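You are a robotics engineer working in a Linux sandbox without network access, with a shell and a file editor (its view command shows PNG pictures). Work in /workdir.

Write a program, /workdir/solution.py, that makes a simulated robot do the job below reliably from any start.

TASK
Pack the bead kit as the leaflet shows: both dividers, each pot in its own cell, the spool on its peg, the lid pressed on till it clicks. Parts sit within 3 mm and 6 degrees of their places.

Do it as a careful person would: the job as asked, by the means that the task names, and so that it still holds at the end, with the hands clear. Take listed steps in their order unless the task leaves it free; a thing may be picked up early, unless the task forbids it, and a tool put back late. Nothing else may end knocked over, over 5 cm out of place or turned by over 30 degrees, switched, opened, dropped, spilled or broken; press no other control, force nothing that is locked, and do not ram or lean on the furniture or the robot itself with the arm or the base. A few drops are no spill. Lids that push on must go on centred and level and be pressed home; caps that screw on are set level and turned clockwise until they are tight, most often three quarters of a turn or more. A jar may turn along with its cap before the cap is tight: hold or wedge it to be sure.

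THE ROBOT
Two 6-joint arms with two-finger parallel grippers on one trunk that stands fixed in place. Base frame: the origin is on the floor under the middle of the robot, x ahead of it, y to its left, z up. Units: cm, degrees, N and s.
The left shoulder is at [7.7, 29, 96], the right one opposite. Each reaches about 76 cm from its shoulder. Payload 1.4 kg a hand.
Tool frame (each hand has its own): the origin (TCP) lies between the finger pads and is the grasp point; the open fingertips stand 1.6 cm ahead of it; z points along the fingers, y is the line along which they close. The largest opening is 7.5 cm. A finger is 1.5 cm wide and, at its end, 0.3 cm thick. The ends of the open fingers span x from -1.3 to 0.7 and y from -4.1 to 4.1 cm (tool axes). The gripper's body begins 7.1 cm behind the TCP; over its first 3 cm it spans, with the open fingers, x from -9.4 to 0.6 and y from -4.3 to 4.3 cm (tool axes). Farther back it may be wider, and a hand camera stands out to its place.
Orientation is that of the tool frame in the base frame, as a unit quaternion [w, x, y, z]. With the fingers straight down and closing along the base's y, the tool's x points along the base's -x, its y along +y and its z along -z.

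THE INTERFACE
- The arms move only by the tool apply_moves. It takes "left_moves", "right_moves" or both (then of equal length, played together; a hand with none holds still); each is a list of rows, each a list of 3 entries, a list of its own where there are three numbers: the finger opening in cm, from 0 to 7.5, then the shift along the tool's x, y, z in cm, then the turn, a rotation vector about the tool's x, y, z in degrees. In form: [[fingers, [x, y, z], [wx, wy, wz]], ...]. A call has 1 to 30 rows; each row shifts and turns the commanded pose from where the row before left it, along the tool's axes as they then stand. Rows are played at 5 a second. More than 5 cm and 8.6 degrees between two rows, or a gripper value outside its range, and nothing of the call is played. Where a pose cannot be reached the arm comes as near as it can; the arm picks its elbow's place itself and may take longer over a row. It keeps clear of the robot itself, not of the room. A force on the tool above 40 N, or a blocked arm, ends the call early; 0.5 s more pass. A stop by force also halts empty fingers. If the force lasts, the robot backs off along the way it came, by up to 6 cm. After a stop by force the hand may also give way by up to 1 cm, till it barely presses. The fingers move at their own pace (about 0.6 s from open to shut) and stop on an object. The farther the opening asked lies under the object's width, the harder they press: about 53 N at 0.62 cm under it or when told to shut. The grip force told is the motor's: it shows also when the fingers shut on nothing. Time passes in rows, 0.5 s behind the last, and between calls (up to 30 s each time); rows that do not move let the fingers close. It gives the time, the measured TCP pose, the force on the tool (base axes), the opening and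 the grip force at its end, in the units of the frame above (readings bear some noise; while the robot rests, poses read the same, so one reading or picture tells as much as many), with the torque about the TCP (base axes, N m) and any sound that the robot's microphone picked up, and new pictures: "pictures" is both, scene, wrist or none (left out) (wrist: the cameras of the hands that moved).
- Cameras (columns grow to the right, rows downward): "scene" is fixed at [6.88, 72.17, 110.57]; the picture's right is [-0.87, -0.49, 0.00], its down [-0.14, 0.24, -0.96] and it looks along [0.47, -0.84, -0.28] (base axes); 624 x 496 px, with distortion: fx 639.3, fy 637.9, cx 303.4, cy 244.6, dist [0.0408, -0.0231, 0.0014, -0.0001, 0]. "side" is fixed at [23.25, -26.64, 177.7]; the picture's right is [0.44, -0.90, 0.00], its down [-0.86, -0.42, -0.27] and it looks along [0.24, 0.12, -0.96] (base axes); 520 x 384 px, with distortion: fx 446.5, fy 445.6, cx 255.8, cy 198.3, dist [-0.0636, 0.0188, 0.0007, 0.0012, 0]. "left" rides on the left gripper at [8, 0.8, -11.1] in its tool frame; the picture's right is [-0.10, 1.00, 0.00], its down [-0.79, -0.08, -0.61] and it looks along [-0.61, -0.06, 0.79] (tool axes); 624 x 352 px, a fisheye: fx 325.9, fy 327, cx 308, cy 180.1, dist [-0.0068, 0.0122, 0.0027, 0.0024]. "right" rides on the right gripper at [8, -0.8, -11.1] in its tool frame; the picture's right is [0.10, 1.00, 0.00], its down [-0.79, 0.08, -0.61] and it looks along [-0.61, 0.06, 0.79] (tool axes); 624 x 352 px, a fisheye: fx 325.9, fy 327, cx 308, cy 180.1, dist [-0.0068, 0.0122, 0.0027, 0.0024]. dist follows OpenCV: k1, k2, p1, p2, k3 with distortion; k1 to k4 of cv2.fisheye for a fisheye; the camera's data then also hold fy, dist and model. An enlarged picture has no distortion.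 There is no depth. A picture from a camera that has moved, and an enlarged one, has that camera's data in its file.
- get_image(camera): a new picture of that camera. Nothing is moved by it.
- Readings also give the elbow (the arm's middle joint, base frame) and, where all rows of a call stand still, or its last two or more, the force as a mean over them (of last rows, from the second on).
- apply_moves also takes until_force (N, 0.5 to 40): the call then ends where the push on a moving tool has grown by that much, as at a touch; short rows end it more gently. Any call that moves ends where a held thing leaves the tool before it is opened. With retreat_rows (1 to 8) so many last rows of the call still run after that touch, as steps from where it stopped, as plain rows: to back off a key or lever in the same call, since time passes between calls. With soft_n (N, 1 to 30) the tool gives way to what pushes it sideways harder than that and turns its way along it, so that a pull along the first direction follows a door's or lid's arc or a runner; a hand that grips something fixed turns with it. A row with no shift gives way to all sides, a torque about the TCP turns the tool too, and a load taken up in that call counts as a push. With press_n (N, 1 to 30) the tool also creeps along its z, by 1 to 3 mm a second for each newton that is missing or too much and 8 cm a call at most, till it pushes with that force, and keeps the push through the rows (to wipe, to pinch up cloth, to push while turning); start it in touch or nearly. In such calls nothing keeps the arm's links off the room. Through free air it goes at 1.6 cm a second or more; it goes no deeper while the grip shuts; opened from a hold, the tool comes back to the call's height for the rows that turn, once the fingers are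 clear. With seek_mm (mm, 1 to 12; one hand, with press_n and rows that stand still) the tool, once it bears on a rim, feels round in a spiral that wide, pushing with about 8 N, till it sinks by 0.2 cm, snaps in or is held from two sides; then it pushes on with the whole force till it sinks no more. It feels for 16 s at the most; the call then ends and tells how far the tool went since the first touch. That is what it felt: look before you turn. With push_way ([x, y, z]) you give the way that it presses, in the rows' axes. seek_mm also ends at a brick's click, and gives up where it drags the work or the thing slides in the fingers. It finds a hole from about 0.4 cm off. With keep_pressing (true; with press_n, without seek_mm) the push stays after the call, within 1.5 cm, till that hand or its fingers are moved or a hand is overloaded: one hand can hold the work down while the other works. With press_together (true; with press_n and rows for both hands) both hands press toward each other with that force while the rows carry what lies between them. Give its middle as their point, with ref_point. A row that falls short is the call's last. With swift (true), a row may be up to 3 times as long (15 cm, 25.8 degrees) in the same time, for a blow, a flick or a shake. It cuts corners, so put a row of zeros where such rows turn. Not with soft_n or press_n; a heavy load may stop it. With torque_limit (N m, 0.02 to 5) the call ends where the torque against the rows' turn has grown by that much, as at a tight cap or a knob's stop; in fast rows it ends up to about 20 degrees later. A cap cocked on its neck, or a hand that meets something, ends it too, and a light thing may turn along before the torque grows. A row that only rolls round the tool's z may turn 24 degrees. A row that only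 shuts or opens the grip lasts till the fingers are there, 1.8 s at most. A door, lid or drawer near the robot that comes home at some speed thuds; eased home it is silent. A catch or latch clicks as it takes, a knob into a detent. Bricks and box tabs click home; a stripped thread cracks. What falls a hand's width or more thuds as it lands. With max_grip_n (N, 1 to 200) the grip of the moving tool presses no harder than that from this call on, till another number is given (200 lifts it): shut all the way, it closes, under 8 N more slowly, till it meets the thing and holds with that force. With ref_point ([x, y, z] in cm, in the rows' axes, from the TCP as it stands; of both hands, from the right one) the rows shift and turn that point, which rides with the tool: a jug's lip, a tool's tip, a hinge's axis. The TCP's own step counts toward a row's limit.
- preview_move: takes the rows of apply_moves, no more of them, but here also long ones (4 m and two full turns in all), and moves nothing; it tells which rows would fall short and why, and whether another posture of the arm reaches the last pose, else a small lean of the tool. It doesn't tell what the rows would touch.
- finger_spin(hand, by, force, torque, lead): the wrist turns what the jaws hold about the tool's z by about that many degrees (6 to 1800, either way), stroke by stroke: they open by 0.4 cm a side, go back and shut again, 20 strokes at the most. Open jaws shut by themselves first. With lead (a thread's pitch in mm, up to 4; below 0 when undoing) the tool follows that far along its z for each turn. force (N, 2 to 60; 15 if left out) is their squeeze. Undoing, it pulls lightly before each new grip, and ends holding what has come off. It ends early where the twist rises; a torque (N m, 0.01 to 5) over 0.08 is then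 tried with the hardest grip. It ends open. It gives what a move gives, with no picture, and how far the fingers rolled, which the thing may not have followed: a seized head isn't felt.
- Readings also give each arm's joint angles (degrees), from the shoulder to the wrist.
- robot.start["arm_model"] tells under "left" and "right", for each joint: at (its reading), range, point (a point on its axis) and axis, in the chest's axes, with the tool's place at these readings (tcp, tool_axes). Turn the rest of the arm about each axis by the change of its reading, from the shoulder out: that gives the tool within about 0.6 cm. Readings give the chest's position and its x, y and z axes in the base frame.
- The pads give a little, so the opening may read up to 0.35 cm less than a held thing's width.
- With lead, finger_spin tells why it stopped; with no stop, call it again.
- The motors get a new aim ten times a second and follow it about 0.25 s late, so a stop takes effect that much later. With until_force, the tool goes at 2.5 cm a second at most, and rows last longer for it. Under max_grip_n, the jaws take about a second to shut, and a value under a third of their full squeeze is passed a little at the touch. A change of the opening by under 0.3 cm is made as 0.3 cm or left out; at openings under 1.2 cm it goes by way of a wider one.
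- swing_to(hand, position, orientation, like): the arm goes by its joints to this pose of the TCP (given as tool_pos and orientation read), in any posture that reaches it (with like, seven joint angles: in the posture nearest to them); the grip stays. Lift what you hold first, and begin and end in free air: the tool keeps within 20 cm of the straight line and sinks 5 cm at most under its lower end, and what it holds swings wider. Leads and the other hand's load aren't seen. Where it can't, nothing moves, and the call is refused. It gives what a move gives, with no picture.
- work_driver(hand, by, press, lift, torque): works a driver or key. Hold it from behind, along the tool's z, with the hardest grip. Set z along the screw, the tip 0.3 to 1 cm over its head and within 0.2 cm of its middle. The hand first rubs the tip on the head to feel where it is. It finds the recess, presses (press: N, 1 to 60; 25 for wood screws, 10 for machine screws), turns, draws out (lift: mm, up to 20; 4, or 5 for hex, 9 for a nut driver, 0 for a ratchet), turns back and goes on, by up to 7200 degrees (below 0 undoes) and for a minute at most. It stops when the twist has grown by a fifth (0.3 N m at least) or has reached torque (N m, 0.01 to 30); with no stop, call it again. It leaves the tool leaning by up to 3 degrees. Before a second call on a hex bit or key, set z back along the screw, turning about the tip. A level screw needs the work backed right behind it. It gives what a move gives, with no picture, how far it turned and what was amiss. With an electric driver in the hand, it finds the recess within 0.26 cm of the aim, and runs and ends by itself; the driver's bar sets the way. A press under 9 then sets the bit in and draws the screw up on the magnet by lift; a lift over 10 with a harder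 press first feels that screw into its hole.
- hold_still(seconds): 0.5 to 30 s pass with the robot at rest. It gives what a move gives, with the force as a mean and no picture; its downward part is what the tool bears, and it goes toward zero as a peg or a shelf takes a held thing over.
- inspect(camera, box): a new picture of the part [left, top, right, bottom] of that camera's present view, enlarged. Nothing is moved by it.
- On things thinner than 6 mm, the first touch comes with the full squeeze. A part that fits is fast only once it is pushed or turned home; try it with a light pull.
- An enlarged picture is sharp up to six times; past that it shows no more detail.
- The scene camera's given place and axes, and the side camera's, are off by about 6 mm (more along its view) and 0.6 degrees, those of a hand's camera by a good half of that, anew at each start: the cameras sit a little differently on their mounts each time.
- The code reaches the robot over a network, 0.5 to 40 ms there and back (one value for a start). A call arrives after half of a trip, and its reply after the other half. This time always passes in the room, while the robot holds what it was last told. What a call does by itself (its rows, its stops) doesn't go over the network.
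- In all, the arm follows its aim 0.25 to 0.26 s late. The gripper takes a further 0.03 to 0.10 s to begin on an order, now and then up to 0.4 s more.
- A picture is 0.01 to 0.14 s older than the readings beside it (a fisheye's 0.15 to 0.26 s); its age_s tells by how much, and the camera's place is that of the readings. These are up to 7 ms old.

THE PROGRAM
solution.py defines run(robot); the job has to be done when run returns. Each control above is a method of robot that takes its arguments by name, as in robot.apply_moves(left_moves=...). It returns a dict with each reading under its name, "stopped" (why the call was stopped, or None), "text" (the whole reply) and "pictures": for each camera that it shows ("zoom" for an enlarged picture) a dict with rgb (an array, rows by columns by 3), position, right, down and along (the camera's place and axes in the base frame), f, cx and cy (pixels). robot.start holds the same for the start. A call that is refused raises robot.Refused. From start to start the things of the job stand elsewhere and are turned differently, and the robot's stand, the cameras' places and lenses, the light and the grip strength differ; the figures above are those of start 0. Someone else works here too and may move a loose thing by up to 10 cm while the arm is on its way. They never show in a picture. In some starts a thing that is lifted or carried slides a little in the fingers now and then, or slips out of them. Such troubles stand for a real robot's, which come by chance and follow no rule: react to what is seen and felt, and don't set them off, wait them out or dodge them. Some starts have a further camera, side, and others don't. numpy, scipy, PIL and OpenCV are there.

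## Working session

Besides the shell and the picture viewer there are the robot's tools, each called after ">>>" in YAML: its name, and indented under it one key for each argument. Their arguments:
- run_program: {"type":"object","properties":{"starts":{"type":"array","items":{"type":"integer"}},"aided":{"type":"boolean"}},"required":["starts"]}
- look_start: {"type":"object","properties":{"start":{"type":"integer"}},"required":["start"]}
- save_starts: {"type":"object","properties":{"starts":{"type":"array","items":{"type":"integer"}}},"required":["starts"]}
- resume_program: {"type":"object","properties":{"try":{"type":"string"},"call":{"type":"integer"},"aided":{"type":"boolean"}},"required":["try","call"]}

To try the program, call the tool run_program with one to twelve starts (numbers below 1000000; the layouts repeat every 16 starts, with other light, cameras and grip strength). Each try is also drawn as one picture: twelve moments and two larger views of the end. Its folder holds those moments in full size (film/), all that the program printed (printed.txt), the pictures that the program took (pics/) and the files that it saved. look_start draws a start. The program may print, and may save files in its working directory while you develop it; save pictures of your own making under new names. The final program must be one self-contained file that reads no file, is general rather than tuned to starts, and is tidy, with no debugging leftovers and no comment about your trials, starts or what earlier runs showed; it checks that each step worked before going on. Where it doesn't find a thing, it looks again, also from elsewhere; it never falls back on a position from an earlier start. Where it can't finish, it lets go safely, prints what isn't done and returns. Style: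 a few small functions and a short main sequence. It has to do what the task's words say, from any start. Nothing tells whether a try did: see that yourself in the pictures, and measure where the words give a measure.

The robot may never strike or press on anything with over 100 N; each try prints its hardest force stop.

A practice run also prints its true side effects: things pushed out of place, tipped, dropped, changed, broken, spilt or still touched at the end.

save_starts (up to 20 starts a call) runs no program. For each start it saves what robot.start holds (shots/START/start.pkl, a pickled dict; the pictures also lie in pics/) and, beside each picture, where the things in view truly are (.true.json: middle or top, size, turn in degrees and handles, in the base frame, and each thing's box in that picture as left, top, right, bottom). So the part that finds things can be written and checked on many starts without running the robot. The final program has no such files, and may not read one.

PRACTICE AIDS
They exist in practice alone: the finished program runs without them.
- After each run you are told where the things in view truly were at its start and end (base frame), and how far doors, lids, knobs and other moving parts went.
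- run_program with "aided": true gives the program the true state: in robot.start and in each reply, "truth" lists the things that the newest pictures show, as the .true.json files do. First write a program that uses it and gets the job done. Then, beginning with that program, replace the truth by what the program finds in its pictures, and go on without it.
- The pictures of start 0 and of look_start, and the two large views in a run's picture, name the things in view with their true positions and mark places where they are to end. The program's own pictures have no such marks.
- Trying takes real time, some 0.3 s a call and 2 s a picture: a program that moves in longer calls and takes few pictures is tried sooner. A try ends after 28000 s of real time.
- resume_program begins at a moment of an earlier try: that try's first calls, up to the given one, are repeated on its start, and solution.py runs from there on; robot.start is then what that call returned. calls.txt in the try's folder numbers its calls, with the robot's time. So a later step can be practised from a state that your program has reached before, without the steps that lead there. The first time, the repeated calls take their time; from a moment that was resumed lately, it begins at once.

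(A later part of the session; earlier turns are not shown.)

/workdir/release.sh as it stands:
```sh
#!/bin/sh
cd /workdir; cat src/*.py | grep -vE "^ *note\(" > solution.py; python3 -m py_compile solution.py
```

```bash
cd /workdir/dev && cat fin.py; python3 fin.py $(ls ../runs | grep ^043_) | cut -c1-220; grep -H "CHECK" ../runs/043_start4001/out.txt ../runs/043_start4004/out.txt | sed -E 's/ +/ /g' | cut -c1-160 | head -50
```

```text
from lib import *
K=kit()
for run in sys.argv[1:]:
    D=load(run);T={n:truths([t])[n] for n,t in D['truth'].items()};c=T['case']
    ys=[yaw_of(c)]+[yaw_of(c)+wrap(yaw_of(T[n])-yaw_of(c),90) for n in ('long divider','short divider','lid') if norm(T[n][:2,3]-c[:2,3])<4]
    c=pose(*c[:3,3],rz=np.mean(ys))
    print(run[4:],' '.join('%s %s'%(n[:4],(six(inv(c)@T[n])[:3]-K[n].seat[:3,3]).round(2).tolist()) for n in list(K)[1:]))
    L=[l for l in open(f'/workdir/runs/{run}/out.txt') if 'CHECK' in l][-5:]
    print('     seen',' '.join(l.split('CHECK')[1].split()[0][:4]+str([float(x) for x in l.split('[')[1].split()[:2]]) for l in L))
start1114 long [-0.0, -0.05, 0.0] shor [0.06, -0.13, 0.0] pink [0.06, -0.01, 0.0] yell [0.06, -0.11, 0.0] blue [-0.06, 0.01, 0.0] oran [-0.06, -0.08, 0.0] spoo [-0.01, -0.04, 0.0] lid [0.0, -0.0, -0.0]
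     seen pink[0.11, 0.0] yell[0.12, -0.13] blue[0.06, 0.1] oran[0.07, -0.02] spoo[0.08, -0.01]
start3008 long [0.06, 0.03, 0.0] shor [0.06, 0.03, 0.0] pink [0.09, 0.0, 0.0] yell [-0.01, -0.03, 0.0] blue [-0.1, -0.09, 0.0] oran [-0.12, -0.06, 0.0] spoo [0.03, -0.03, 0.0] lid [0.0, 0.0, -0.0]
     seen pink[0.13, -0.03] yell[0.01, -0.07] blue[-0.03, -0.05] oran[-0.02, -0.01] spoo[0.06, 0.01]
start3012 long [0.04, -0.0, 0.0] shor [0.04, -0.0, 0.0] pink [0.02, -0.02, 0.0] yell [0.11, 0.1, 0.0] blue [-0.03, 0.04, 0.0] oran [-0.01, 0.08, 0.0] spoo [-0.01, -0.04, 0.0] lid [0.0, 0.0, -0.0]
     seen pink[-0.06, -0.07] yell[-0.02, 0.09] blue[-0.01, 0.08] oran[-0.03, 0.08] spoo[-0.06, -0.06]
start3019 long [-0.03, 0.03, 0.0] shor [-0.03, 0.03, 0.0] pink [0.01, 0.07, 0.0] yell [-0.1, 0.0, 0.0] blue [0.05, 0.05, 0.0] oran [-0.06, -0.02, 0.0] spoo [-0.02, 0.06, 0.0] lid [0.0, 0.0, -0.0]
     seen pink[-0.02, 0.02] yell[-0.08, -0.06] blue[0.02, 0.02] oran[-0.05, -0.0] spoo[-0.05, 0.01]
start4000 long [-0.0, 0.01, 0.0] shor [0.06, -0.07, 0.0] pink [0.04, 0.14, 0.0] yell [0.1, 0.05, 0.0] blue [0.12, 0.0, 0.0] oran [-0.09, 0.09, 0.0] spoo [0.09, 0.07, 0.0] lid [0.0, 0.0, -0.0]
     seen pink[0.06, 0.1] yell[0.06, -0.01] blue[0.09, -0.02] oran[-0.05, 0.05] spoo[0.02, 0.04]
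start4001 long [0.04, 0.02, 0.0] shor [-0.03, 0.09, 0.0] pink [-0.18, -0.03, 0.0] yell [-0.09, 0.02, 0.0] blue [0.03, 0.02, 0.0] oran [-0.02, -0.07, 0.0] spoo [-0.08, -0.05, 0.0] lid [-0.0, 0.0, -0.0]
     seen pink[-0.13, -0.02] yell[-0.02, -0.02] blue[0.05, 0.03] oran[0.05, -0.05] spoo[0.02, -0.0]
start4004 long [0.04, -0.02, 0.0] shor [-0.03, -0.09, 0.0] pink [-0.04, -0.09, 0.0] yell [0.05, -0.0, 0.0] blue [0.03, -0.03, 0.0] oran [-0.09, -0.02, 0.0] spoo [-0.08, -0.09, 0.0] lid [0.0, -0.0, -0.0]
     seen pink[-0.1, -0.04] yell[-0.01, 0.06] blue[0.04, -0.03] oran[-0.03, -0.01] spoo[-0.05, -0.05]
start4006 long [0.05, -0.03, 0.0] shor [0.05, -0.03, 0.0] pink [-0.19, -0.09, 0.0] yell [0.05, -0.12, 0.0] blue [-0.12, -0.04, 0.0] oran [-0.1, -0.09, 0.0] spoo [-0.01, 0.05, 0.0] lid [0.0, 0.0, -0.0]
     seen pink[-0.06, -0.04] yell[0.16, -0.06] blue[0.01, -0.05] oran[0.01, -0.06] spoo[0.1, -0.0]
start4008 long [0.11, 0.04, 0.0] shor [0.02, -0.01, 0.0] pink [0.06, -0.08, 0.0] yell [0.13, 0.06, 0.0] blue [-0.0, -0.02, 0.0] oran [0.13, 0.03, 0.0] spoo [0.1, -0.03, 0.0] lid [0.0, 0.0, -0.0]
     seen pink[0.13, -0.09] yell[0.15, -0.01] blue[0.03, -0.05] oran[0.13, -0.05] spoo[0.09, 0.03]
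start4009 long [0.02, -0.01, 0.0] shor [0.02, -0.01, 0.0] pink [0.14, -0.03, 0.0] yell [0.1, -0.08, 0.0] blue [0.05, -0.11, 0.0] oran [0.04, -0.02, 0.0] spoo [0.02, -0.08, 0.0] lid [0.0, 0.0, -0.0]
     seen pink[0.07, -0.01] yell[0.12, -0.13] blue[0.02, -0.04] oran[0.01, 0.0] spoo[-0.02, -0.05]
start4010 long [-0.06, -0.0, 0.0] shor [-0.06, -0.0, 0.0] pink [-0.1, 0.09, 0.0] yell [0.2, 0.02, 0.0] blue [-0.09, 0.01, 0.0] oran [-0.01, -0.1, 0.0] spoo [-0.07, 0.11, 0.0] lid [0.0, 0.0, -0.0]
     seen pink[-0.03, 0.05] yell[0.17, -0.0] blue[0.03, 0.02] oran[0.02, -0.08] spoo[0.02, 0.1]
start4011 long [0.05, 0.0, 0.0] shor [0.05, 0.0, 0.0] pink [0.05, 0.01, 0.0] yell [0.01, 0.08, 0.0] blue [-0.06, -0.09, 0.0] oran [0.03, 0.13, 0.0] spoo [-0.02, -0.01, 0.0] lid [0.0, 0.0, -0.0]
     seen pink[0.01, 0.04] yell[-0.06, 0.02] blue[-0.03, -0.05] oran[-0.02, 0.08] spoo[-0.07, -0.0]
../runs/043_start4001/out.txt: 330 c168 v63 CHECK long divider [ 0.02 0.02 -0.00 -0.00 -0.03 0.12] 0.65
../runs/043_start4001/out.txt: 439 c239 v83 CHECK short divider [ 0.00 0.02 -0.01 -0.00 -0.09 0.15] 0.71
../runs/043_start4001/out.txt: 529 c295 v97 CHECK pink pot [-0.13 -0.01 0.03 0.02 -0.00 -0.00] 0.96
../runs/043_start4001/out.txt: 583 c333 v112 CHECK pink pot [-0.13 -0.02 0.03 0.02 -0.01 -0.00] 0.95
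../runs/043_start4001/out.txt: 583 c333 v112 CHECK yellow pot [ 0.21 0.02 0.03 0.01 0.03 -0.00] 0.92
../runs/043_start4001/out.txt: 636 c368 v125 CHECK pink pot [-0.13 -0.02 0.03 0.02 -0.01 -0.00] 0.93
../runs/043_start4001/out.txt: 636 c368 v125 CHECK yellow pot [-0.01 -0.03 0.03 0.02 0.02 -0.00] 0.95
../runs/043_start4001/out.txt: 695 c407 v138 CHECK pink pot [-0.13 -0.02 0.03 0.03 -0.02 -0.00] 0.84
../runs/043_start4001/out.txt: 695 c407 v138 CHECK yellow pot [-0.02 -0.02 0.03 0.02 0.02 -0.00] 0.88
../runs/043_start4001/out.txt: 695 c407 v138 CHECK blue pot [ 0.03 0.03 0.01 0.03 -0.01 0.00] 0.86
../runs/043_start4001/out.txt: 748 c443 v151 CHECK pink pot [-0.12 -0.02 0.03 0.04 -0.01 -0.00] 0.86
../runs/043_start4001/out.txt: 748 c443 v151 CHECK yellow pot [-0.01 -0.02 0.03 0.03 0.02 -0.00] 0.90
../runs/043_start4001/out.txt: 748 c443 v151 CHECK blue pot [ 0.04 0.04 0.01 0.03 0.00 0.00] 0.83
../runs/043_start4001/out.txt: 748 c443 v151 CHECK orange pot [ 0.05 -0.05 0.02 0.04 -0.00 0.00] 0.91
../runs/043_start4001/out.txt: 802 c474 v162 CHECK pink pot [-0.13 -0.02 0.03 0.03 -0.01 -0.00] 0.88
../runs/043_start4001/out.txt: 802 c474 v162 CHECK yellow pot [-0.02 -0.02 0.03 0.03 0.02 -0.00] 0.90
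../runs/043_start4001/out.txt: 802 c474 v162 CHECK blue pot [ 0.05 0.03 0.00 0.02 0.01 -0.00] 0.85
../runs/043_start4001/out.txt: 802 c474 v162 CHECK orange pot [ 0.05 -0.05 0.01 0.03 0.01 0.00] 0.91
../runs/043_start4001/out.txt: 802 c474 v162 CHECK spool [ 0.02 -0.00 -0.01 0.01 -0.04 0.00] 0.83
../runs/043_start4004/out.txt: 301 c149 v62 CHECK long divider [ 0.02 -0.01 -0.00 0.00 -0.08 0.11] 0.65
../runs/043_start4004/out.txt: 401 c213 v80 CHECK short divider [-0.00 0.04 0.00 -0.00 0.13 0.11] 0.67
../runs/043_start4004/out.txt: 464 c258 v97 CHECK pink pot [-0.11 -0.03 0.02 -0.01 -0.01 0.00] 0.96
../runs/043_start4004/out.txt: 520 c294 v110 CHECK pink pot [-0.12 -0.04 0.03 -0.02 -0.00 0.00] 0.95
../runs/043_start4004/out.txt: 520 c294 v110 CHECK yellow pot [-0.06 0.07 0.03 -0.02 0.01 0.00] 0.97
../runs/043_start4004/out.txt: 593 c343 v126 CHECK pink pot [-0.11 -0.04 0.03 -0.01 0.00 0.00] 0.88
../runs/043_start4004/out.txt: 593 c343 v126 CHECK yellow pot [-0.05 0.07 0.03 -0.03 0.01 0.00] 0.97
../runs/043_start4004/out.txt: 593 c343 v126 CHECK blue pot [-0.04 0.22 0.03 -0.02 -0.01 0.00] 0.87
../runs/043_start4004/out.txt: 648 c382 v141 CHECK pink pot [-0.12 -0.04 0.03 -0.02 -0.00 0.00] 0.88
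../runs/043_start4004/out.txt: 648 c382 v141 CHECK yellow pot [-0.05 0.07 0.03 -0.03 0.01 0.00] 0.97
../runs/043_start4004/out.txt: 648 c382 v141 CHECK blue pot [ 0.03 -0.02 0.04 -0.01 -0.00 -0.00] 0.88
../runs/043_start4004/out.txt: 707 c420 v154 CHECK pink pot [-0.11 -0.04 0.04 -0.02 -0.00 0.00] 0.90
../runs/043_start4004/out.txt: 707 c420 v154 CHECK yellow pot [-0.04 0.07 0.05 -0.03 0.01 -0.00] 0.91
../runs/043_start4004/out.txt: 707 c420 v154 CHECK blue pot [ 0.04 -0.02 0.05 -0.01 -0.02 0.00] 0.87
../runs/043_start4004/out.txt: 707 c420 v154 CHECK orange pot [-0.05 -0.00 0.07 -0.02 0.01 0.00] 0.99
../runs/043_start4004/out.txt: 759 c452 v165 CHECK pink pot [-0.10 -0.04 0.03 -0.03 0.00 -0.00] 0.93
../runs/043_start4004/out.txt: 759 c452 v165 CHECK yellow pot [-0.01 0.06 0.05 -0.04 0.02 -0.00] 0.91
../runs/043_start4004/out.txt: 759 c452 v165 CHECK blue pot [ 0.04 -0.03 0.05 -0.01 -0.02 -0.00] 0.85
../runs/043_start4004/out.txt: 759 c452 v165 CHECK orange pot [-0.03 -0.01 0.07 -0.02 0.01 0.00] 0.99
../runs/043_start4004/out.txt: 759 c452 v165 CHECK spool [-0.05 -0.05 -0.01 0.00 -0.00 -0.00] 0.89
```

```bash
cd /workdir && ./release.sh && cp solution.py dev/release_044.py && rm -rf dev/src_044 && cp -r src dev/src_044 && wc -l solution.py && awk 'length>120' solution.py; grep -n -E "note\(|truth|open\(|pickle|debug" solution.py | head; cat dev/chk.py
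```

```text
1350 solution.py
# rows: start; case x y z yaw; long; short; pink; yellow; blue; orange; spool (x y z); lid x y z yaw
import sys,numpy as np
S={'pink':(.43,2.22),'yell':(5.57,2.22),'blue':(.43,-2.22),'oran':(5.57,-2.22),'spool':(-5.15,0)}
w=lambda a,p:(a+p/2)%p-p/2
for l in open(sys.argv[1]):
    if not l.strip(): continue
    st,*P=[np.array(p.replace(',',' ').split(),float) for p in l.split(';')]
    c,lo,sh,*R,lid=P
    yaw=c[3]+np.mean([0,w(lo[3]-c[3],90),w(sh[3]-c[3],90),w(lid[3]-c[3],90)])
    a=np.radians(yaw);M=np.array([[np.cos(a),np.sin(a)],[-np.sin(a),np.cos(a)]])
    e=lambda p,s,z:np.r_[M@(p[:2]-c[:2])-s,p[2]-z]*10
    E={'long':e(lo,(3,0),75.6),'short':e(sh,(3,0),75.6),**{n:e(p,s,76.4 if n=='spool' else 76.5) for (n,s),p in zip(S.items(),R)},'lid':e(lid,(0,0),79.0)}
    ang=[w(lo[3]-c[3],180),w(sh[3]-c[3]-90,180),w(lid[3]-c[3],180)]
    print(int(st[0]),' '.join('%s %.1f'%(n,np.linalg.norm(v)) for n,v in E.items()),'| max %.1f mm, %d deg'%(max(map(np.linalg.norm,E.values())),max(map(abs,ang))), '' if len(sys.argv)<3 else ' '.join(str(E[n][:2].round(1)) for n in S))
```

>>> run_program:
  starts: [5000,5001,5002,5003,5004,5005,5006,5007,5008,5009,5010,5011]

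```text
start 5000: the program ran to its end; ended at 1073 s after 647 calls; force stops 0; side effects: none; picture: runs/044_start5000/film.png
truly, at the start (base frame, cm): purple bead case middle [40.8, 17.5, 75.5], turned 123.0 degrees; long divider middle [41.7, 33.5, 75.8], turned -90.0 degrees; short divider middle [46.7, 33.5, 75.8], turned -90.0 degrees; pink bead pot middle [39.3, -24.3, 76.1], turned 101.0 degrees; yellow bead pot middle [40.5, -14.7, 76.1], turned -149.0 degrees; blue bead pot middle [55.9, -2.8, 76.1], turned 134.0 degrees; orange bead pot middle [46.7, 2.5, 76.1], turned 36.0 degrees; elastic cord spool middle [59.7, -16.7, 76.0], turned -50.0 degrees; clear case lid middle [61.3, 13.5, 76.7], turned -111.0 degrees; gift box middle [45.2, 65.5, 76.0], turned -90.0 degrees
truly, at the end (base frame, cm): purple bead case middle [39.7, 5.1, 75.5], turned 54.0 degrees; long divider middle [41.5, 7.6, 75.6], turned 54.0 degrees; short divider middle [41.5, 7.6, 75.6], turned 144.0 degrees; pink bead pot middle [38.2, 6.7, 76.5], turned 113.0 degrees; yellow bead pot middle [41.1, 10.9, 76.5], turned -126.0 degrees; blue bead pot middle [41.8, 4.1, 76.5], turned -173.0 degrees; orange bead pot middle [44.9, 8.3, 76.5], turned -2.0 degrees; elastic cord spool middle [36.7, 0.9, 76.4], turned 2.0 degrees; clear case lid middle [39.7, 5.1, 79.0], turned -126.0 degrees
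pack: the case is not where it was
The kit is packed and closed.

start 5001: the program ran to its end; ended at 1055 s after 599 calls; force stops 0; side effects: none; picture: runs/044_start5001/film.png
truly, at the start (base frame, cm): purple bead case middle [45.4, 15.3, 75.5], turned -168.0 degrees; long divider middle [41.7, 33.5, 75.8], turned -90.0 degrees; short divider middle [46.7, 33.5, 75.8], turned -90.0 degrees; pink bead pot middle [56.8, -1.7, 76.1], turned -72.0 degrees; yellow bead pot middle [47.2, 4.0, 76.1], turned -64.0 degrees; blue bead pot middle [65.2, -8.7, 76.1], turned -141.0 degrees; orange bead pot middle [42.4, -4.6, 76.1], turned -83.0 degrees; elastic cord spool middle [60.3, 11.9, 76.0], turned 174.0 degrees; clear case lid middle [62.2, 28.6, 76.7], turned 93.0 degrees
truly, at the end (base frame, cm): purple bead case middle [40.1, 2.7, 75.5], turned 56.0 degrees; long divider middle [41.8, 5.2, 75.6], turned 56.0 degrees; short divider middle [41.8, 5.2, 75.6], turned 146.0 degrees; pink bead pot middle [38.5, 4.2, 76.5], turned -45.0 degrees; yellow bead pot middle [41.3, 8.6, 76.5], turned -84.0 degrees; blue bead pot middle [42.2, 1.6, 76.5], turned -97.0 degrees; orange bead pot middle [45.0, 6.0, 76.5], turned -72.0 degrees; elastic cord spool middle [37.2, -1.6, 76.4], turned 143.0 degrees; clear case lid middle [40.1, 2.7, 79.0], turned 56.0 degrees
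The kit is packed and closed.

start 5002: the program ran to its end; ended at 902 s after 549 calls; force stops 0; side effects: none; picture: runs/044_start5002/film.png
truly, at the start (base frame, cm): purple bead case middle [62.8, 6.5, 75.5], turned 73.0 degrees; long divider middle [41.7, 23.5, 75.8], turned -90.0 degrees; short divider middle [46.7, 23.5, 75.8], turned -90.0 degrees; pink bead pot middle [52.4, -16.8, 76.1], turned -94.0 degrees; yellow bead pot middle [35.7, -19.1, 76.1], turned -1.0 degrees; blue bead pot middle [47.4, -24.3, 76.1], turned -17.0 degrees; orange bead pot middle [38.2, -2.1, 76.1], turned 6.0 degrees; elastic cord spool middle [50.7, 3.9, 76.0], turned 21.0 degrees; clear case lid middle [61.9, 30.8, 76.7], turned 5.0 degrees; gift box middle [45.2, 55.5, 76.0], turned -90.0 degrees
truly, at the end (base frame, cm): purple bead case middle [40.3, 0.9, 75.5], turned 54.0 degrees; long divider middle [42.0, 3.4, 75.6], turned -126.0 degrees; short divider middle [42.0, 3.4, 75.6], turned -36.0 degrees; pink bead pot middle [38.7, 2.6, 76.5], turned -54.0 degrees; yellow bead pot middle [41.8, 6.7, 76.5], turned 8.0 degrees; blue bead pot middle [42.3, -0.1, 76.5], turned 53.0 degrees; orange bead pot middle [45.3, 4.0, 76.5], turned -31.0 degrees; elastic cord spool middle [37.2, -3.2, 76.4], turned 15.0 degrees; clear case lid middle [40.3, 0.9, 79.0], turned 54.0 degrees; gift box middle [45.2, 55.5, 76.0], turned -90.0 degrees
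The kit is packed and closed.

start 5003: the program ran to its end; ended at 889 s after 518 calls; force stops 0; side effects: none; picture: runs/044_start5003/film.png
truly, at the start (base frame, cm): purple bead case middle [38.9, -3.5, 75.5], turned -172.0 degrees; long divider middle [36.7, 28.5, 75.8], turned -90.0 degrees; short divider middle [41.7, 28.5, 75.8], turned -90.0 degrees; pink bead pot middle [35.7, 9.2, 76.1], turned -143.0 degrees; yellow bead pot middle [46.8, -18.9, 76.1], turned 164.0 degrees; blue bead pot middle [60.3, -6.0, 76.1], turned -97.0 degrees; orange bead pot middle [30.3, -28.2, 76.1], turned 92.0 degrees; elastic cord spool middle [59.2, -24.2, 76.0], turned 113.0 degrees; clear case lid middle [55.4, 18.7, 76.7], turned 68.0 degrees
truly, at the end (base frame, cm): purple bead case middle [36.9, -2.4, 75.5], turned -141.0 degrees; long divider middle [34.6, -4.2, 75.6], turned 39.0 degrees; short divider middle [34.6, -4.3, 75.6], turned -52.0 degrees; pink bead pot middle [38.0, -4.3, 76.5], turned 137.0 degrees; yellow bead pot middle [33.9, -7.5, 76.5], turned -168.0 degrees; blue bead pot middle [35.2, -0.8, 76.5], turned -76.0 degrees; orange bead pot middle [31.1, -4.0, 76.5], turned 176.0 degrees; elastic cord spool middle [40.9, 0.9, 76.4], turned 150.0 degrees; clear case lid middle [36.9, -2.4, 79.0], turned 39.0 degrees; gift box middle [40.2, 60.5, 76.0], turned -90.0 degrees
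The kit is packed and closed.

start 5004: the program ran to its end; ended at 881 s after 512 calls; force stops 0; side effects: none; picture: runs/044_start5004/film.png
truly, at the start (base frame, cm): purple bead case middle [52.4, -3.2, 75.5], turned -23.0 degrees; long divider middle [41.7, 28.5, 75.8], turned -90.0 degrees; short divider middle [46.7, 28.5, 75.8], turned -90.0 degrees; pink bead pot middle [36.2, 3.3, 76.1], turned -41.0 degrees; yellow bead pot middle [55.7, -27.2, 76.1], turned 116.0 degrees; blue bead pot middle [38.1, -20.7, 76.1], turned 137.0 degrees; orange bead pot middle [47.4, -18.9, 76.1], turned -47.0 degrees; elastic cord spool middle [45.4, 10.4, 76.0], turned -39.0 degrees; clear case lid middle [62.7, 35.2, 76.7], turned 90.0 degrees
truly, at the end (base frame, cm): purple bead case middle [40.3, -2.9, 75.5], turned 49.0 degrees; long divider middle [42.3, -0.6, 75.6], turned -131.0 degrees; short divider middle [42.2, -0.6, 75.6], turned -41.0 degrees; pink bead pot middle [38.7, -1.2, 76.5], turned -95.0 degrees; yellow bead pot middle [42.3, 2.8, 76.5], turned 150.0 degrees; blue bead pot middle [42.2, -4.1, 76.5], turned 97.0 degrees; orange bead pot middle [45.6, -0.2, 76.5], turned -71.0 degrees; elastic cord spool middle [36.9, -6.8, 76.4], turned -106.0 degrees; clear case lid middle [40.3, -2.9, 79.0], turned 49.0 degrees; gift box middle [45.2, 60.5, 76.0], turned -90.0 degrees
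The kit is packed and closed.

start 5005: the program ran to its end; ended at 862 s after 500 calls; force stops 0; side effects: none; picture: runs/044_start5005/film.png
truly, at the start (base frame, cm): purple bead case middle [35.4, -2.7, 75.5], turned -179.0 degrees; long divider middle [36.7, 28.5, 75.8], turned -90.0 degrees; short divider middle [41.7, 28.5, 75.8], turned -90.0 degrees; pink bead pot middle [31.8, -25.4, 76.1], turned -16.0 degrees; yellow bead pot middle [41.8, -15.0, 76.1], turned 137.0 degrees; blue bead pot middle [61.0, 12.2, 76.1], turned 130.0 degrees; orange bead pot middle [34.2, -14.4, 76.1], turned -57.0 degrees; elastic cord spool middle [57.2, -20.6, 76.0], turned -174.0 degrees; clear case lid middle [54.0, 30.0, 76.7], turned 119.0 degrees
truly, at the end (base frame, cm): purple bead case middle [37.6, -0.7, 75.5], turned -139.0 degrees; long divider middle [35.3, -2.7, 75.6], turned 41.0 degrees; short divider middle [35.4, -2.7, 75.6], turned -49.0 degrees; pink bead pot middle [38.7, -2.6, 76.5], turned 41.0 degrees; yellow bead pot middle [34.8, -6.2, 76.5], turned 164.0 degrees; blue bead pot middle [35.8, 0.5, 76.5], turned 51.0 degrees; orange bead pot middle [32.0, -2.6, 76.5], turned -16.0 degrees; elastic cord spool middle [41.5, 2.7, 76.4], turned -151.0 degrees; clear case lid middle [37.6, -0.7, 79.0], turned -139.0 degrees; gift box middle [40.2, 60.5, 76.0], turned -90.0 degrees
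The kit is packed and closed.

start 5006: the program ran to its end; ended at 984 s after 549 calls; force stops 0; side effects: none; picture: runs/044_start5006/film.png
truly, at the start (base frame, cm): purple bead case middle [48.6, 4.4, 75.5], turned -90.0 degrees; long divider middle [46.7, 23.5, 75.8], turned -90.0 degrees; short divider middle [51.7, 23.5, 75.8], turned -90.0 degrees; pink bead pot middle [46.9, -19.1, 76.1], turned 151.0 degrees; yellow bead pot middle [49.5, -33.1, 76.1], turned -76.0 degrees; blue bead pot middle [67.5, -30.9, 76.1], turned 177.0 degrees; orange bead pot middle [51.4, -11.7, 76.1], turned -54.0 degrees; elastic cord spool middle [67.4, 1.4, 76.0], turned 95.0 degrees; clear case lid middle [65.6, 29.4, 76.7], turned -58.0 degrees
truly, at the end (base frame, cm): purple bead case middle [43.5, 3.0, 75.5], turned 58.0 degrees; long divider middle [45.1, 5.5, 75.6], turned -122.0 degrees; short divider middle [45.1, 5.5, 75.6], turned -32.0 degrees; pink bead pot middle [41.9, 4.4, 76.5], turned 179.0 degrees; yellow bead pot middle [44.7, 8.9, 76.5], turned -32.0 degrees; blue bead pot middle [45.5, 2.0, 76.5], turned -141.0 degrees; orange bead pot middle [48.3, 6.4, 76.5], turned -42.0 degrees; elastic cord spool middle [40.8, -1.4, 76.4], turned 154.0 degrees; clear case lid middle [43.5, 3.0, 79.0], turned 58.0 degrees; gift box middle [50.2, 55.5, 76.0], turned -90.0 degrees
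The kit is packed and closed.

start 5007: the program ran to its end; ended at 1018 s after 616 calls; force stops 0; side effects: none; picture: runs/044_start5007/film.png
truly, at the start (base frame, cm): purple bead case middle [47.5, 4.5, 75.5], turned 130.0 degrees; long divider middle [46.7, 28.5, 75.8], turned -90.0 degrees; short divider middle [51.7, 28.5, 75.8], turned -90.0 degrees; pink bead pot middle [64.3, 7.4, 76.1], turned 131.0 degrees; yellow bead pot middle [47.0, -32.2, 76.1], turned 101.0 degrees; blue bead pot middle [41.5, -25.8, 76.1], turned 101.0 degrees; orange bead pot middle [70.8, -4.5, 76.1], turned 35.0 degrees; elastic cord spool middle [53.9, -20.1, 76.0], turned -30.0 degrees; clear case lid middle [63.3, 37.6, 76.7], turned 102.0 degrees; gift box middle [50.2, 60.5, 76.0], turned -90.0 degrees
truly, at the end (base frame, cm): purple bead case middle [43.7, 1.6, 75.5], turned 58.0 degrees; long divider middle [45.3, 4.2, 75.6], turned -122.0 degrees; short divider middle [45.3, 4.2, 75.6], turned 148.0 degrees; pink bead pot middle [41.9, 3.1, 76.5], turned 129.0 degrees; yellow bead pot middle [44.7, 7.5, 76.5], turned 142.0 degrees; blue bead pot middle [45.7, 0.7, 76.5], turned 116.0 degrees; orange bead pot middle [48.4, 5.1, 76.5], turned 129.0 degrees; elastic cord spool middle [40.9, -2.8, 76.4], turned -2.0 degrees; clear case lid middle [43.7, 1.6, 79.0], turned 58.0 degrees
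The kit is packed and closed.

start 5008: the program ran to its end; ended at 989 s after 584 calls; force stops 0; side effects: none; picture: runs/044_start5008/film.png
truly, at the start (base frame, cm): purple bead case middle [41.4, -5.7, 75.5], turned -75.0 degrees; long divider middle [41.7, 18.5, 75.8], turned -90.0 degrees; short divider middle [46.7, 18.5, 75.8], turned -90.0 degrees; pink bead pot middle [60.4, -25.6, 76.1], turned -76.0 degrees; yellow bead pot middle [68.0, -34.4, 76.1], turned 159.0 degrees; blue bead pot middle [52.1, -0.5, 76.1], turned 0.0 degrees; orange bead pot middle [47.6, -31.4, 76.1], turned -56.0 degrees; elastic cord spool middle [52.2, -20.7, 76.0], turned -84.0 degrees; clear case lid middle [61.3, 28.1, 76.7], turned 179.0 degrees; gift box middle [45.2, 50.5, 76.0], turned -90.0 degrees
truly, at the end (base frame, cm): purple bead case middle [39.6, -1.2, 75.5], turned 53.0 degrees; long divider middle [41.5, 1.3, 75.6], turned -127.0 degrees; short divider middle [41.5, 1.2, 75.6], turned -37.0 degrees; pink bead pot middle [38.2, 0.4, 76.5], turned -23.0 degrees; yellow bead pot middle [41.2, 4.6, 76.5], turned 125.0 degrees; blue bead pot middle [41.7, -2.2, 76.5], turned 6.0 degrees; orange bead pot middle [44.8, 1.9, 76.5], turned -65.0 degrees; elastic cord spool middle [36.6, -5.3, 76.4], turned -135.0 degrees; clear case lid middle [39.7, -1.2, 79.0], turned 53.0 degrees; gift box middle [45.2, 50.5, 76.0], turned -90.0 degrees
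truly, parts that move: light switch rocker turns from -7 (shut) to 7 (open) degrees: 7 at the start, 7 to 7 on the way, 7 at the end
The kit is packed and closed.

start 5009: the program ran to its end; ended at 880 s after 513 calls; force stops 0; side effects: none; picture: runs/044_start5009/film.png
truly, at the start (base frame, cm): purple bead case middle [36.9, -11.7, 75.5], turned 76.0 degrees; long divider middle [36.7, 23.5, 75.8], turned -90.0 degrees; short divider middle [41.7, 23.5, 75.8], turned -90.0 degrees; pink bead pot middle [57.1, 0.9, 76.1], turned -141.0 degrees; yellow bead pot middle [37.4, -33.6, 76.1], turned -118.0 degrees; blue bead pot middle [57.9, -31.2, 76.1], turned -150.0 degrees; orange bead pot middle [47.7, -11.1, 76.1], turned -103.0 degrees; elastic cord spool middle [43.1, 7.8, 76.0], turned -77.0 degrees; clear case lid middle [54.5, 25.7, 76.7], turned 72.0 degrees; gift box middle [40.2, 55.5, 76.0], turned -90.0 degrees; pink window lid middle [65.7, 56.5, 76.2], turned -90.0 degrees
truly, at the end (base frame, cm): purple bead case middle [36.4, -4.5, 75.5], turned 46.0 degrees; long divider middle [38.5, -2.4, 75.6], turned -134.0 degrees; short divider middle [38.5, -2.4, 75.6], turned -44.0 degrees; pink bead pot middle [35.1, -2.7, 76.5], turned -126.0 degrees; yellow bead pot middle [38.7, 0.9, 76.5], turned -13.0 degrees; blue bead pot middle [38.3, -5.9, 76.5], turned -164.0 degrees; orange bead pot middle [41.7, -2.2, 76.5], turned -131.0 degrees; elastic cord spool middle [32.8, -8.3, 76.4], turned 133.0 degrees; clear case lid middle [36.4, -4.5, 79.0], turned 46.0 degrees; gift box middle [40.2, 55.5, 76.0], turned -90.0 degrees
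The kit is packed and closed.

start 5010: the program ran to its end; ended at 994 s after 573 calls; force stops 0; side effects: none; picture: runs/044_start5010/film.png
truly, at the start (base frame, cm): purple bead case middle [56.8, -10.8, 75.5], turned -26.0 degrees; long divider middle [41.7, 23.5, 75.8], turned -90.0 degrees; short divider middle [46.7, 23.5, 75.8], turned -90.0 degrees; pink bead pot middle [36.6, 8.0, 76.1], turned 14.0 degrees; yellow bead pot middle [39.4, -7.8, 76.1], turned -10.0 degrees; blue bead pot middle [41.5, -31.4, 76.1], turned 163.0 degrees; orange bead pot middle [39.1, -16.8, 76.1], turned -151.0 degrees; elastic cord spool middle [44.8, 2.3, 76.0], turned 24.0 degrees; clear case lid middle [61.4, 11.7, 76.7], turned 172.0 degrees
truly, at the end (base frame, cm): purple bead case middle [40.0, 1.6, 75.5], turned 56.0 degrees; long divider middle [41.7, 4.1, 75.6], turned -124.0 degrees; short divider middle [41.7, 4.1, 75.6], turned -34.0 degrees; pink bead pot middle [38.3, 3.2, 76.5], turned 25.0 degrees; yellow bead pot middle [41.2, 7.4, 76.5], turned 17.0 degrees; blue bead pot middle [42.0, 0.6, 76.5], turned -81.0 degrees; orange bead pot middle [44.9, 4.9, 76.5], turned -171.0 degrees; elastic cord spool middle [37.1, -2.6, 76.4], turned 23.0 degrees; clear case lid middle [40.0, 1.6, 79.0], turned 56.0 degrees; gift box middle [45.2, 55.5, 76.0], turned -90.0 degrees
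The kit is packed and closed.

start 5011: the program ran to its end; ended at 816 s after 456 calls; force stops 0; side effects: none; picture: runs/044_start5011/film.png
truly, at the start (base frame, cm): purple bead case middle [47.2, 1.9, 75.5], turned -122.0 degrees; long divider middle [41.7, 23.5, 75.8], turned -90.0 degrees; short divider middle [46.7, 23.5, 75.8], turned -90.0 degrees; pink bead pot middle [45.1, -18.5, 76.1], turned 68.0 degrees; yellow bead pot middle [42.0, -25.3, 76.1], turned 5.0 degrees; blue bead pot middle [53.7, -23.6, 76.1], turned 95.0 degrees; orange bead pot middle [44.3, -39.0, 76.1], turned -68.0 degrees; elastic cord spool middle [35.7, -34.4, 76.0], turned -3.0 degrees; clear case lid middle [63.0, 11.2, 76.7], turned 96.0 degrees
truly, at the end (base frame, cm): purple bead case middle [40.6, 2.3, 75.5], turned 57.0 degrees; long divider middle [42.2, 4.7, 75.6], turned -123.0 degrees; short divider middle [42.3, 4.7, 75.6], turned -33.0 degrees; pink bead pot middle [39.0, 3.8, 76.5], turned 171.0 degrees; yellow bead pot middle [41.8, 8.2, 76.5], turned 31.0 degrees; blue bead pot middle [42.7, 1.5, 76.5], turned 76.0 degrees; orange bead pot middle [45.5, 5.8, 76.5], turned -42.0 degrees; elastic cord spool middle [37.8, -2.0, 76.4], turned 54.0 degrees; clear case lid middle [40.6, 2.3, 79.0], turned 57.0 degrees; gift box middle [45.2, 55.5, 76.0], turned -90.0 degrees
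The kit is packed and closed.
```

```bash
cd /workdir && cat > dev/e044.txt <<'EOF'
5000; 39.7 5.1 75.5 54; 41.5 7.6 75.6 54; 41.5 7.6 75.6 144; 38.2 6.7 76.5; 41.1 10.9 76.5; 41.8 4.1 76.5; 44.9 8.3 76.5; 36.7 0.9 76.4; 39.7 5.1 79.0 -126
5001; 40.1 2.7 75.5 56; 41.8 5.2 75.6 56; 41.8 5.2 75.6 146; 38.5 4.2 76.5; 41.3 8.6 76.5; 42.2 1.6 76.5; 45.0 6.0 76.5; 37.2 -1.6 76.4; 40.1 2.7 79.0 56
5002; 40.3 0.9 75.5 54; 42.0 3.4 75.6 -126; 42.0 3.4 75.6 -36; 38.7 2.6 76.5; 41.8 6.7 76.5; 42.3 -0.1 76.5; 45.3 4.0 76.5; 37.2 -3.2 76.4; 40.3 0.9 79.0 54
5003; 36.9 -2.4 75.5 -141; 34.6 -4.2 75.6 39; 34.6 -4.3 75.6 -52; 38.0 -4.3 76.5; 33.9 -7.5 76.5; 35.2 -0.8 76.5; 31.1 -4.0 76.5; 40.9 0.9 76.4; 36.9 -2.4 79.0 39
5004; 40.3 -2.9 75.5 49; 42.3 -0.6 75.6 -131; 42.2 -0.6 75.6 -41; 38.7 -1.2 76.5; 42.3 2.8 76.5; 42.2 -4.1 76.5; 45.6 -0.2 76.5; 36.9 -6.8 76.4; 40.3 -2.9 79.0 49
5005; 37.6 -0.7 75.5 -139; 35.3 -2.7 75.6 41; 35.4 -2.7 75.6 -49; 38.7 -2.6 76.5; 34.8 -6.2 76.5; 35.8 0.5 76.5; 32.0 -2.6 76.5; 41.5 2.7 76.4; 37.6 -0.7 79.0 -139
5006; 43.5 3.0 75.5 58; 45.1 5.5 75.6 -122; 45.1 5.5 75.6 -32; 41.9 4.4 76.5; 44.7 8.9 76.5; 45.5 2.0 76.5; 48.3 6.4 76.5; 40.8 -1.4 76.4; 43.5 3.0 79.0 58
5007; 43.7 1.6 75.5 58; 45.3 4.2 75.6 -122; 45.3 4.2 75.6 148; 41.9 3.1 76.5; 44.7 7.5 76.5; 45.7 0.7 76.5; 48.4 5.1 76.5; 40.9 -2.8 76.4; 43.7 1.6 79.0 58
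5008; 39.6 -1.2 75.5 53; 41.5 1.3 75.6 -127; 41.5 1.2 75.6 -37; 38.2 0.4 76.5; 41.2 4.6 76.5; 41.7 -2.2 76.5; 44.8 1.9 76.5; 36.6 -5.3 76.4; 39.7 -1.2 79.0 53
5009; 36.4 -4.5 75.5 46; 38.5 -2.4 75.6 -134; 38.5 -2.4 75.6 -44; 35.1 -2.7 76.5; 38.7 0.9 76.5; 38.3 -5.9 76.5; 41.7 -2.2 76.5; 32.8 -8.3 76.4; 36.4 -4.5 79.0 46
5010; 40.0 1.6 75.5 56; 41.7 4.1 75.6 -124; 41.7 4.1 75.6 -34; 38.3 3.2 76.5; 41.2 7.4 76.5; 42.0 0.6 76.5; 44.9 4.9 76.5; 37.1 -2.6 76.4; 40.0 1.6 79.0 56
5011; 40.6 2.3 75.5 57; 42.2 4.7 75.6 -123; 42.3 4.7 75.6 -33; 39.0 3.8 76.5; 41.8 8.2 76.5; 42.7 1.5 76.5; 45.5 5.8 76.5; 37.8 -2.0 76.4; 40.6 2.3 79.0 57
EOF
python3 dev/chk.py dev/e044.txt; ls runs/044_start5000 runs/044_start5000/film; ls runs/044_start5000/pics | wc -l; grep -l -i snap runs/044_*/calls.txt | wc -l; head -5 runs/044_start5000/calls.txt | cut -c1-200
```

```text
5000 long 0.8 short 0.8 pink 0.7 yell 0.8 blue 0.7 oran 1.3 spool 0.4 lid 0.0 | max 1.3 mm, 0 deg 
5001 long 0.3 short 0.3 pink 1.0 yell 0.8 blue 2.2 oran 0.9 spool 0.4 lid 0.0 | max 2.2 mm, 0 deg 
5002 long 1.0 short 1.0 pink 0.7 yell 0.2 blue 0.7 oran 1.2 spool 1.0 lid 0.0 | max 1.2 mm, 0 deg 
5003 long 0.9 short 0.5 pink 1.1 yell 1.3 blue 1.4 oran 1.7 spool 0.8 lid 0.0 | max 1.7 mm, 1 deg 
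5004 long 0.5 short 0.8 pink 2.2 yell 0.5 blue 0.9 oran 0.6 spool 0.3 lid 0.0 | max 2.2 mm, 0 deg 
5005 long 0.5 short 0.7 pink 0.7 yell 1.8 blue 1.9 oran 1.0 spool 0.3 lid 0.0 | max 1.9 mm, 0 deg 
5006 long 0.5 short 0.5 pink 1.5 yell 1.3 blue 2.2 oran 1.5 spool 0.4 lid 0.0 | max 2.2 mm, 0 deg 
5007 long 0.6 short 0.6 pink 1.5 yell 0.7 blue 1.4 oran 1.4 spool 0.8 lid 0.0 | max 1.5 mm, 0 deg 
5008 long 1.4 short 0.9 pink 1.4 yell 0.3 blue 0.7 oran 0.8 spool 1.0 lid 1.0 | max 1.4 mm, 0 deg 
5009 long 0.6 short 0.6 pink 0.5 yell 1.5 blue 1.7 oran 2.3 spool 1.0 lid 0.0 | max 2.3 mm, 0 deg 
5010 long 0.3 short 0.3 pink 1.0 yell 0.9 blue 1.4 oran 0.9 spool 0.7 lid 0.0 | max 1.4 mm, 0 deg 
5011 long 1.2 short 1.3 pink 0.8 yell 0.3 blue 0.5 oran 0.4 spool 0.2 lid 0.0 | max 1.3 mm, 0 deg 
runs/044_start5000:
calls.txt
film
film.png
pics
printed.txt
solution.py

runs/044_start5000/film:
00_0s.png
01_39s.png
02_82s.png
03_126s.png
04_190s.png
05_269s.png
06_341s.png
07_473s.png
08_657s.png
09_815s.png
10_955s.png
11_1073s.png
406
0
1 1.0 s apply_moves
2 4.9 s apply_moves
3 5.9 s apply_moves
4 9.8 s apply_moves
5 16.4 s apply_moves
```

View /workdir/runs/044_start5000/film.png

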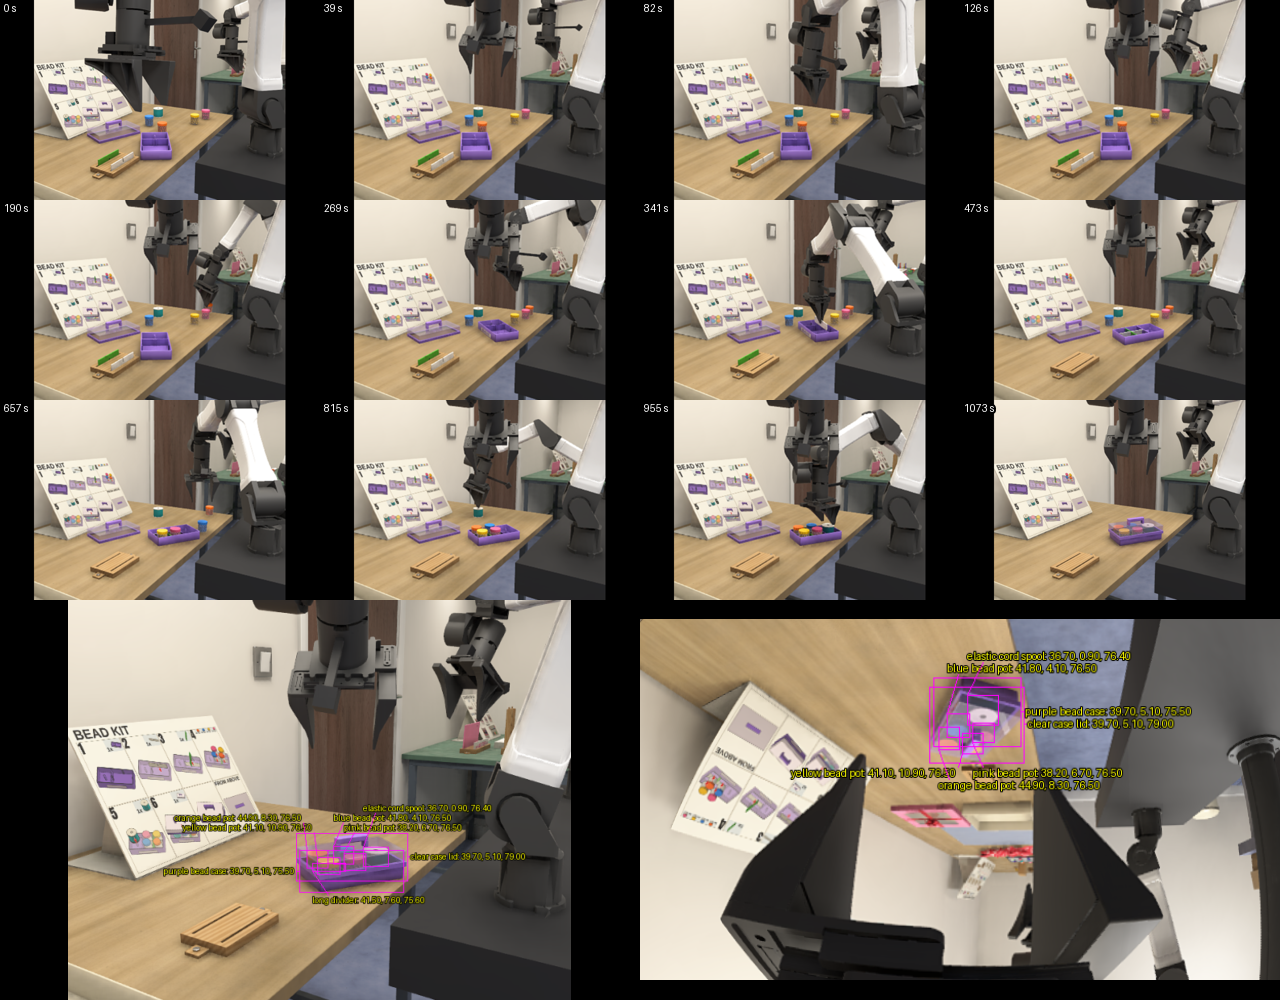

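```bash
cd /workdir && awk '$2>795 && $2<960' runs/044_start5000/calls.txt | awk '{printf "%s:%s:%s ", $1,$2,substr($4,1,3)} END{print ""}' | cut -c1-2500; ls runs/044_start5000/pics | grep png | tail -50 | tr '\n' ' '; cat dev/mont.py
```

```text
488:797.7:app 489:801.5:app 490:801.5:ins 491:801.7:ins 492:808.8:app 493:810.2:app 494:811.5:app 495:811.5:ins 496:815.1:app 497:817.1:app 498:818.7:app 499:820.3:app 500:821.4:app 501:823.0:app 502:827.5:app 503:830.9:app 504:830.9:ins 505:831.1:ins 506:834.5:app 507:836.1:app 508:837.2:app 509:838.4:app 510:838.4:ins 511:838.7:ins 512:840.1:app 513:841.2:app 514:841.2:ins 515:841.5:ins 516:842.9:app 517:844.0:app 518:845.1:app 519:846.3:app 520:846.3:ins 521:846.5:ins 522:848.5:app 523:848.6:ins 524:849.8:app 525:850.7:app 526:852.3:app 527:856.1:app 528:857.9:app 529:859.6:app 530:861.4:app 531:863.1:app 532:864.8:app 533:865.6:app 534:866.7:app 535:868.5:app 536:869.8:app 537:871.2:app 538:876.9:app 539:883.4:app 540:883.4:get 541:886.3:app 542:886.3:get 543:888.8:app 544:888.8:get 545:893.4:app 546:900.0:app 547:900.0:get 548:902.9:app 549:902.9:get 550:905.4:app 551:905.4:get 552:914.1:app 553:914.2:ins 554:914.4:ins 555:920.5:app 556:921.9:app 557:921.9:ins 558:925.5:app 559:927.4:app 560:928.7:app 561:930.3:app 562:931.4:app 563:933.0:app 564:936.9:app 565:940.1:app 566:940.1:ins 567:940.3:ins 568:943.7:app 569:945.3:app 570:945.3:ins 571:945.5:ins 572:947.0:app 573:947.0:ins 574:947.2:ins 575:949.2:app 576:949.3:ins 577:949.5:ins 578:951.5:app 579:951.5:ins 580:951.8:ins 581:953.0:app 582:954.7:app 583:956.1:app 584:957.4:app 
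505_zoom.png 517_zoom.png 518_zoom.png 520_zoom.png 521_zoom.png 525_zoom.png 526_zoom.png 528_zoom.png 529_zoom.png 531_zoom.png 532_zoom.png 539_zoom.png 540_zoom.png 544_zoom.png 554_zoom.png 555_zoom.png 560_zoom.png 561_zoom.png 564_zoom.png 565_zoom.png 570_zoom.png 571_zoom.png 573_zoom.png 591_left.png 593_left.png 595_left.png 598_right.png 600_right.png 603_right.png 605_zoom.png 606_zoom.png 609_zoom.png 618_zoom.png 619_zoom.png 622_zoom.png 623_zoom.png 625_zoom.png 626_zoom.png 628_zoom.png 629_zoom.png 631_zoom.png 632_zoom.png 640_zoom.png 641_zoom.png 645_zoom.png 667_zoom.png 676_zoom.png 683_zoom.png 687_zoom.png 689_zoom.png import sys,cv2,numpy as np
def mont(out,files,cols=3,w=None):
    ims=[cv2.imread(f) if isinstance(f,str) else f for f in files]
    if w: ims=[cv2.resize(i,(w,int(i.shape[0]*w/i.shape[1])),interpolation=cv2.INTER_AREA if w<i.shape[1] else cv2.INTER_CUBIC) for i in ims]
    H=max(i.shape[0] for i in ims);W=max(i.shape[1] for i in ims)
    rows=(len(ims)+cols-1)//cols
    o=np.zeros((rows*H,cols*W,3),np.uint8)
    for k,i in enumerate(ims):
        o[k//cols*H:k//cols*H+i.shape[0],k%cols*W:k%cols*W+i.shape[1]]=i
        if isinstance(files[k],str): cv2.putText(o,files[k].split('/')[-1][:-4],(k%cols*W+3,k//cols*H+14),0,0.5,(0,0,255),1)
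    cv2.imwrite(out,o)
if __name__=='__main__':
    mont(sys.argv[1],sys.argv[4:],int(sys.argv[2]),int(sys.argv[3]))
```

```bash
cd /workdir/runs/044_start5000/pics && python3 /workdir/dev/mont.py /workdir/dev/a.png 3 420 554_zoom.png 555_zoom.png 560_zoom.png 561_zoom.png 564_zoom.png 565_zoom.png 570_zoom.png 571_zoom.png 573_zoom.png
```

```text
(no output)
```

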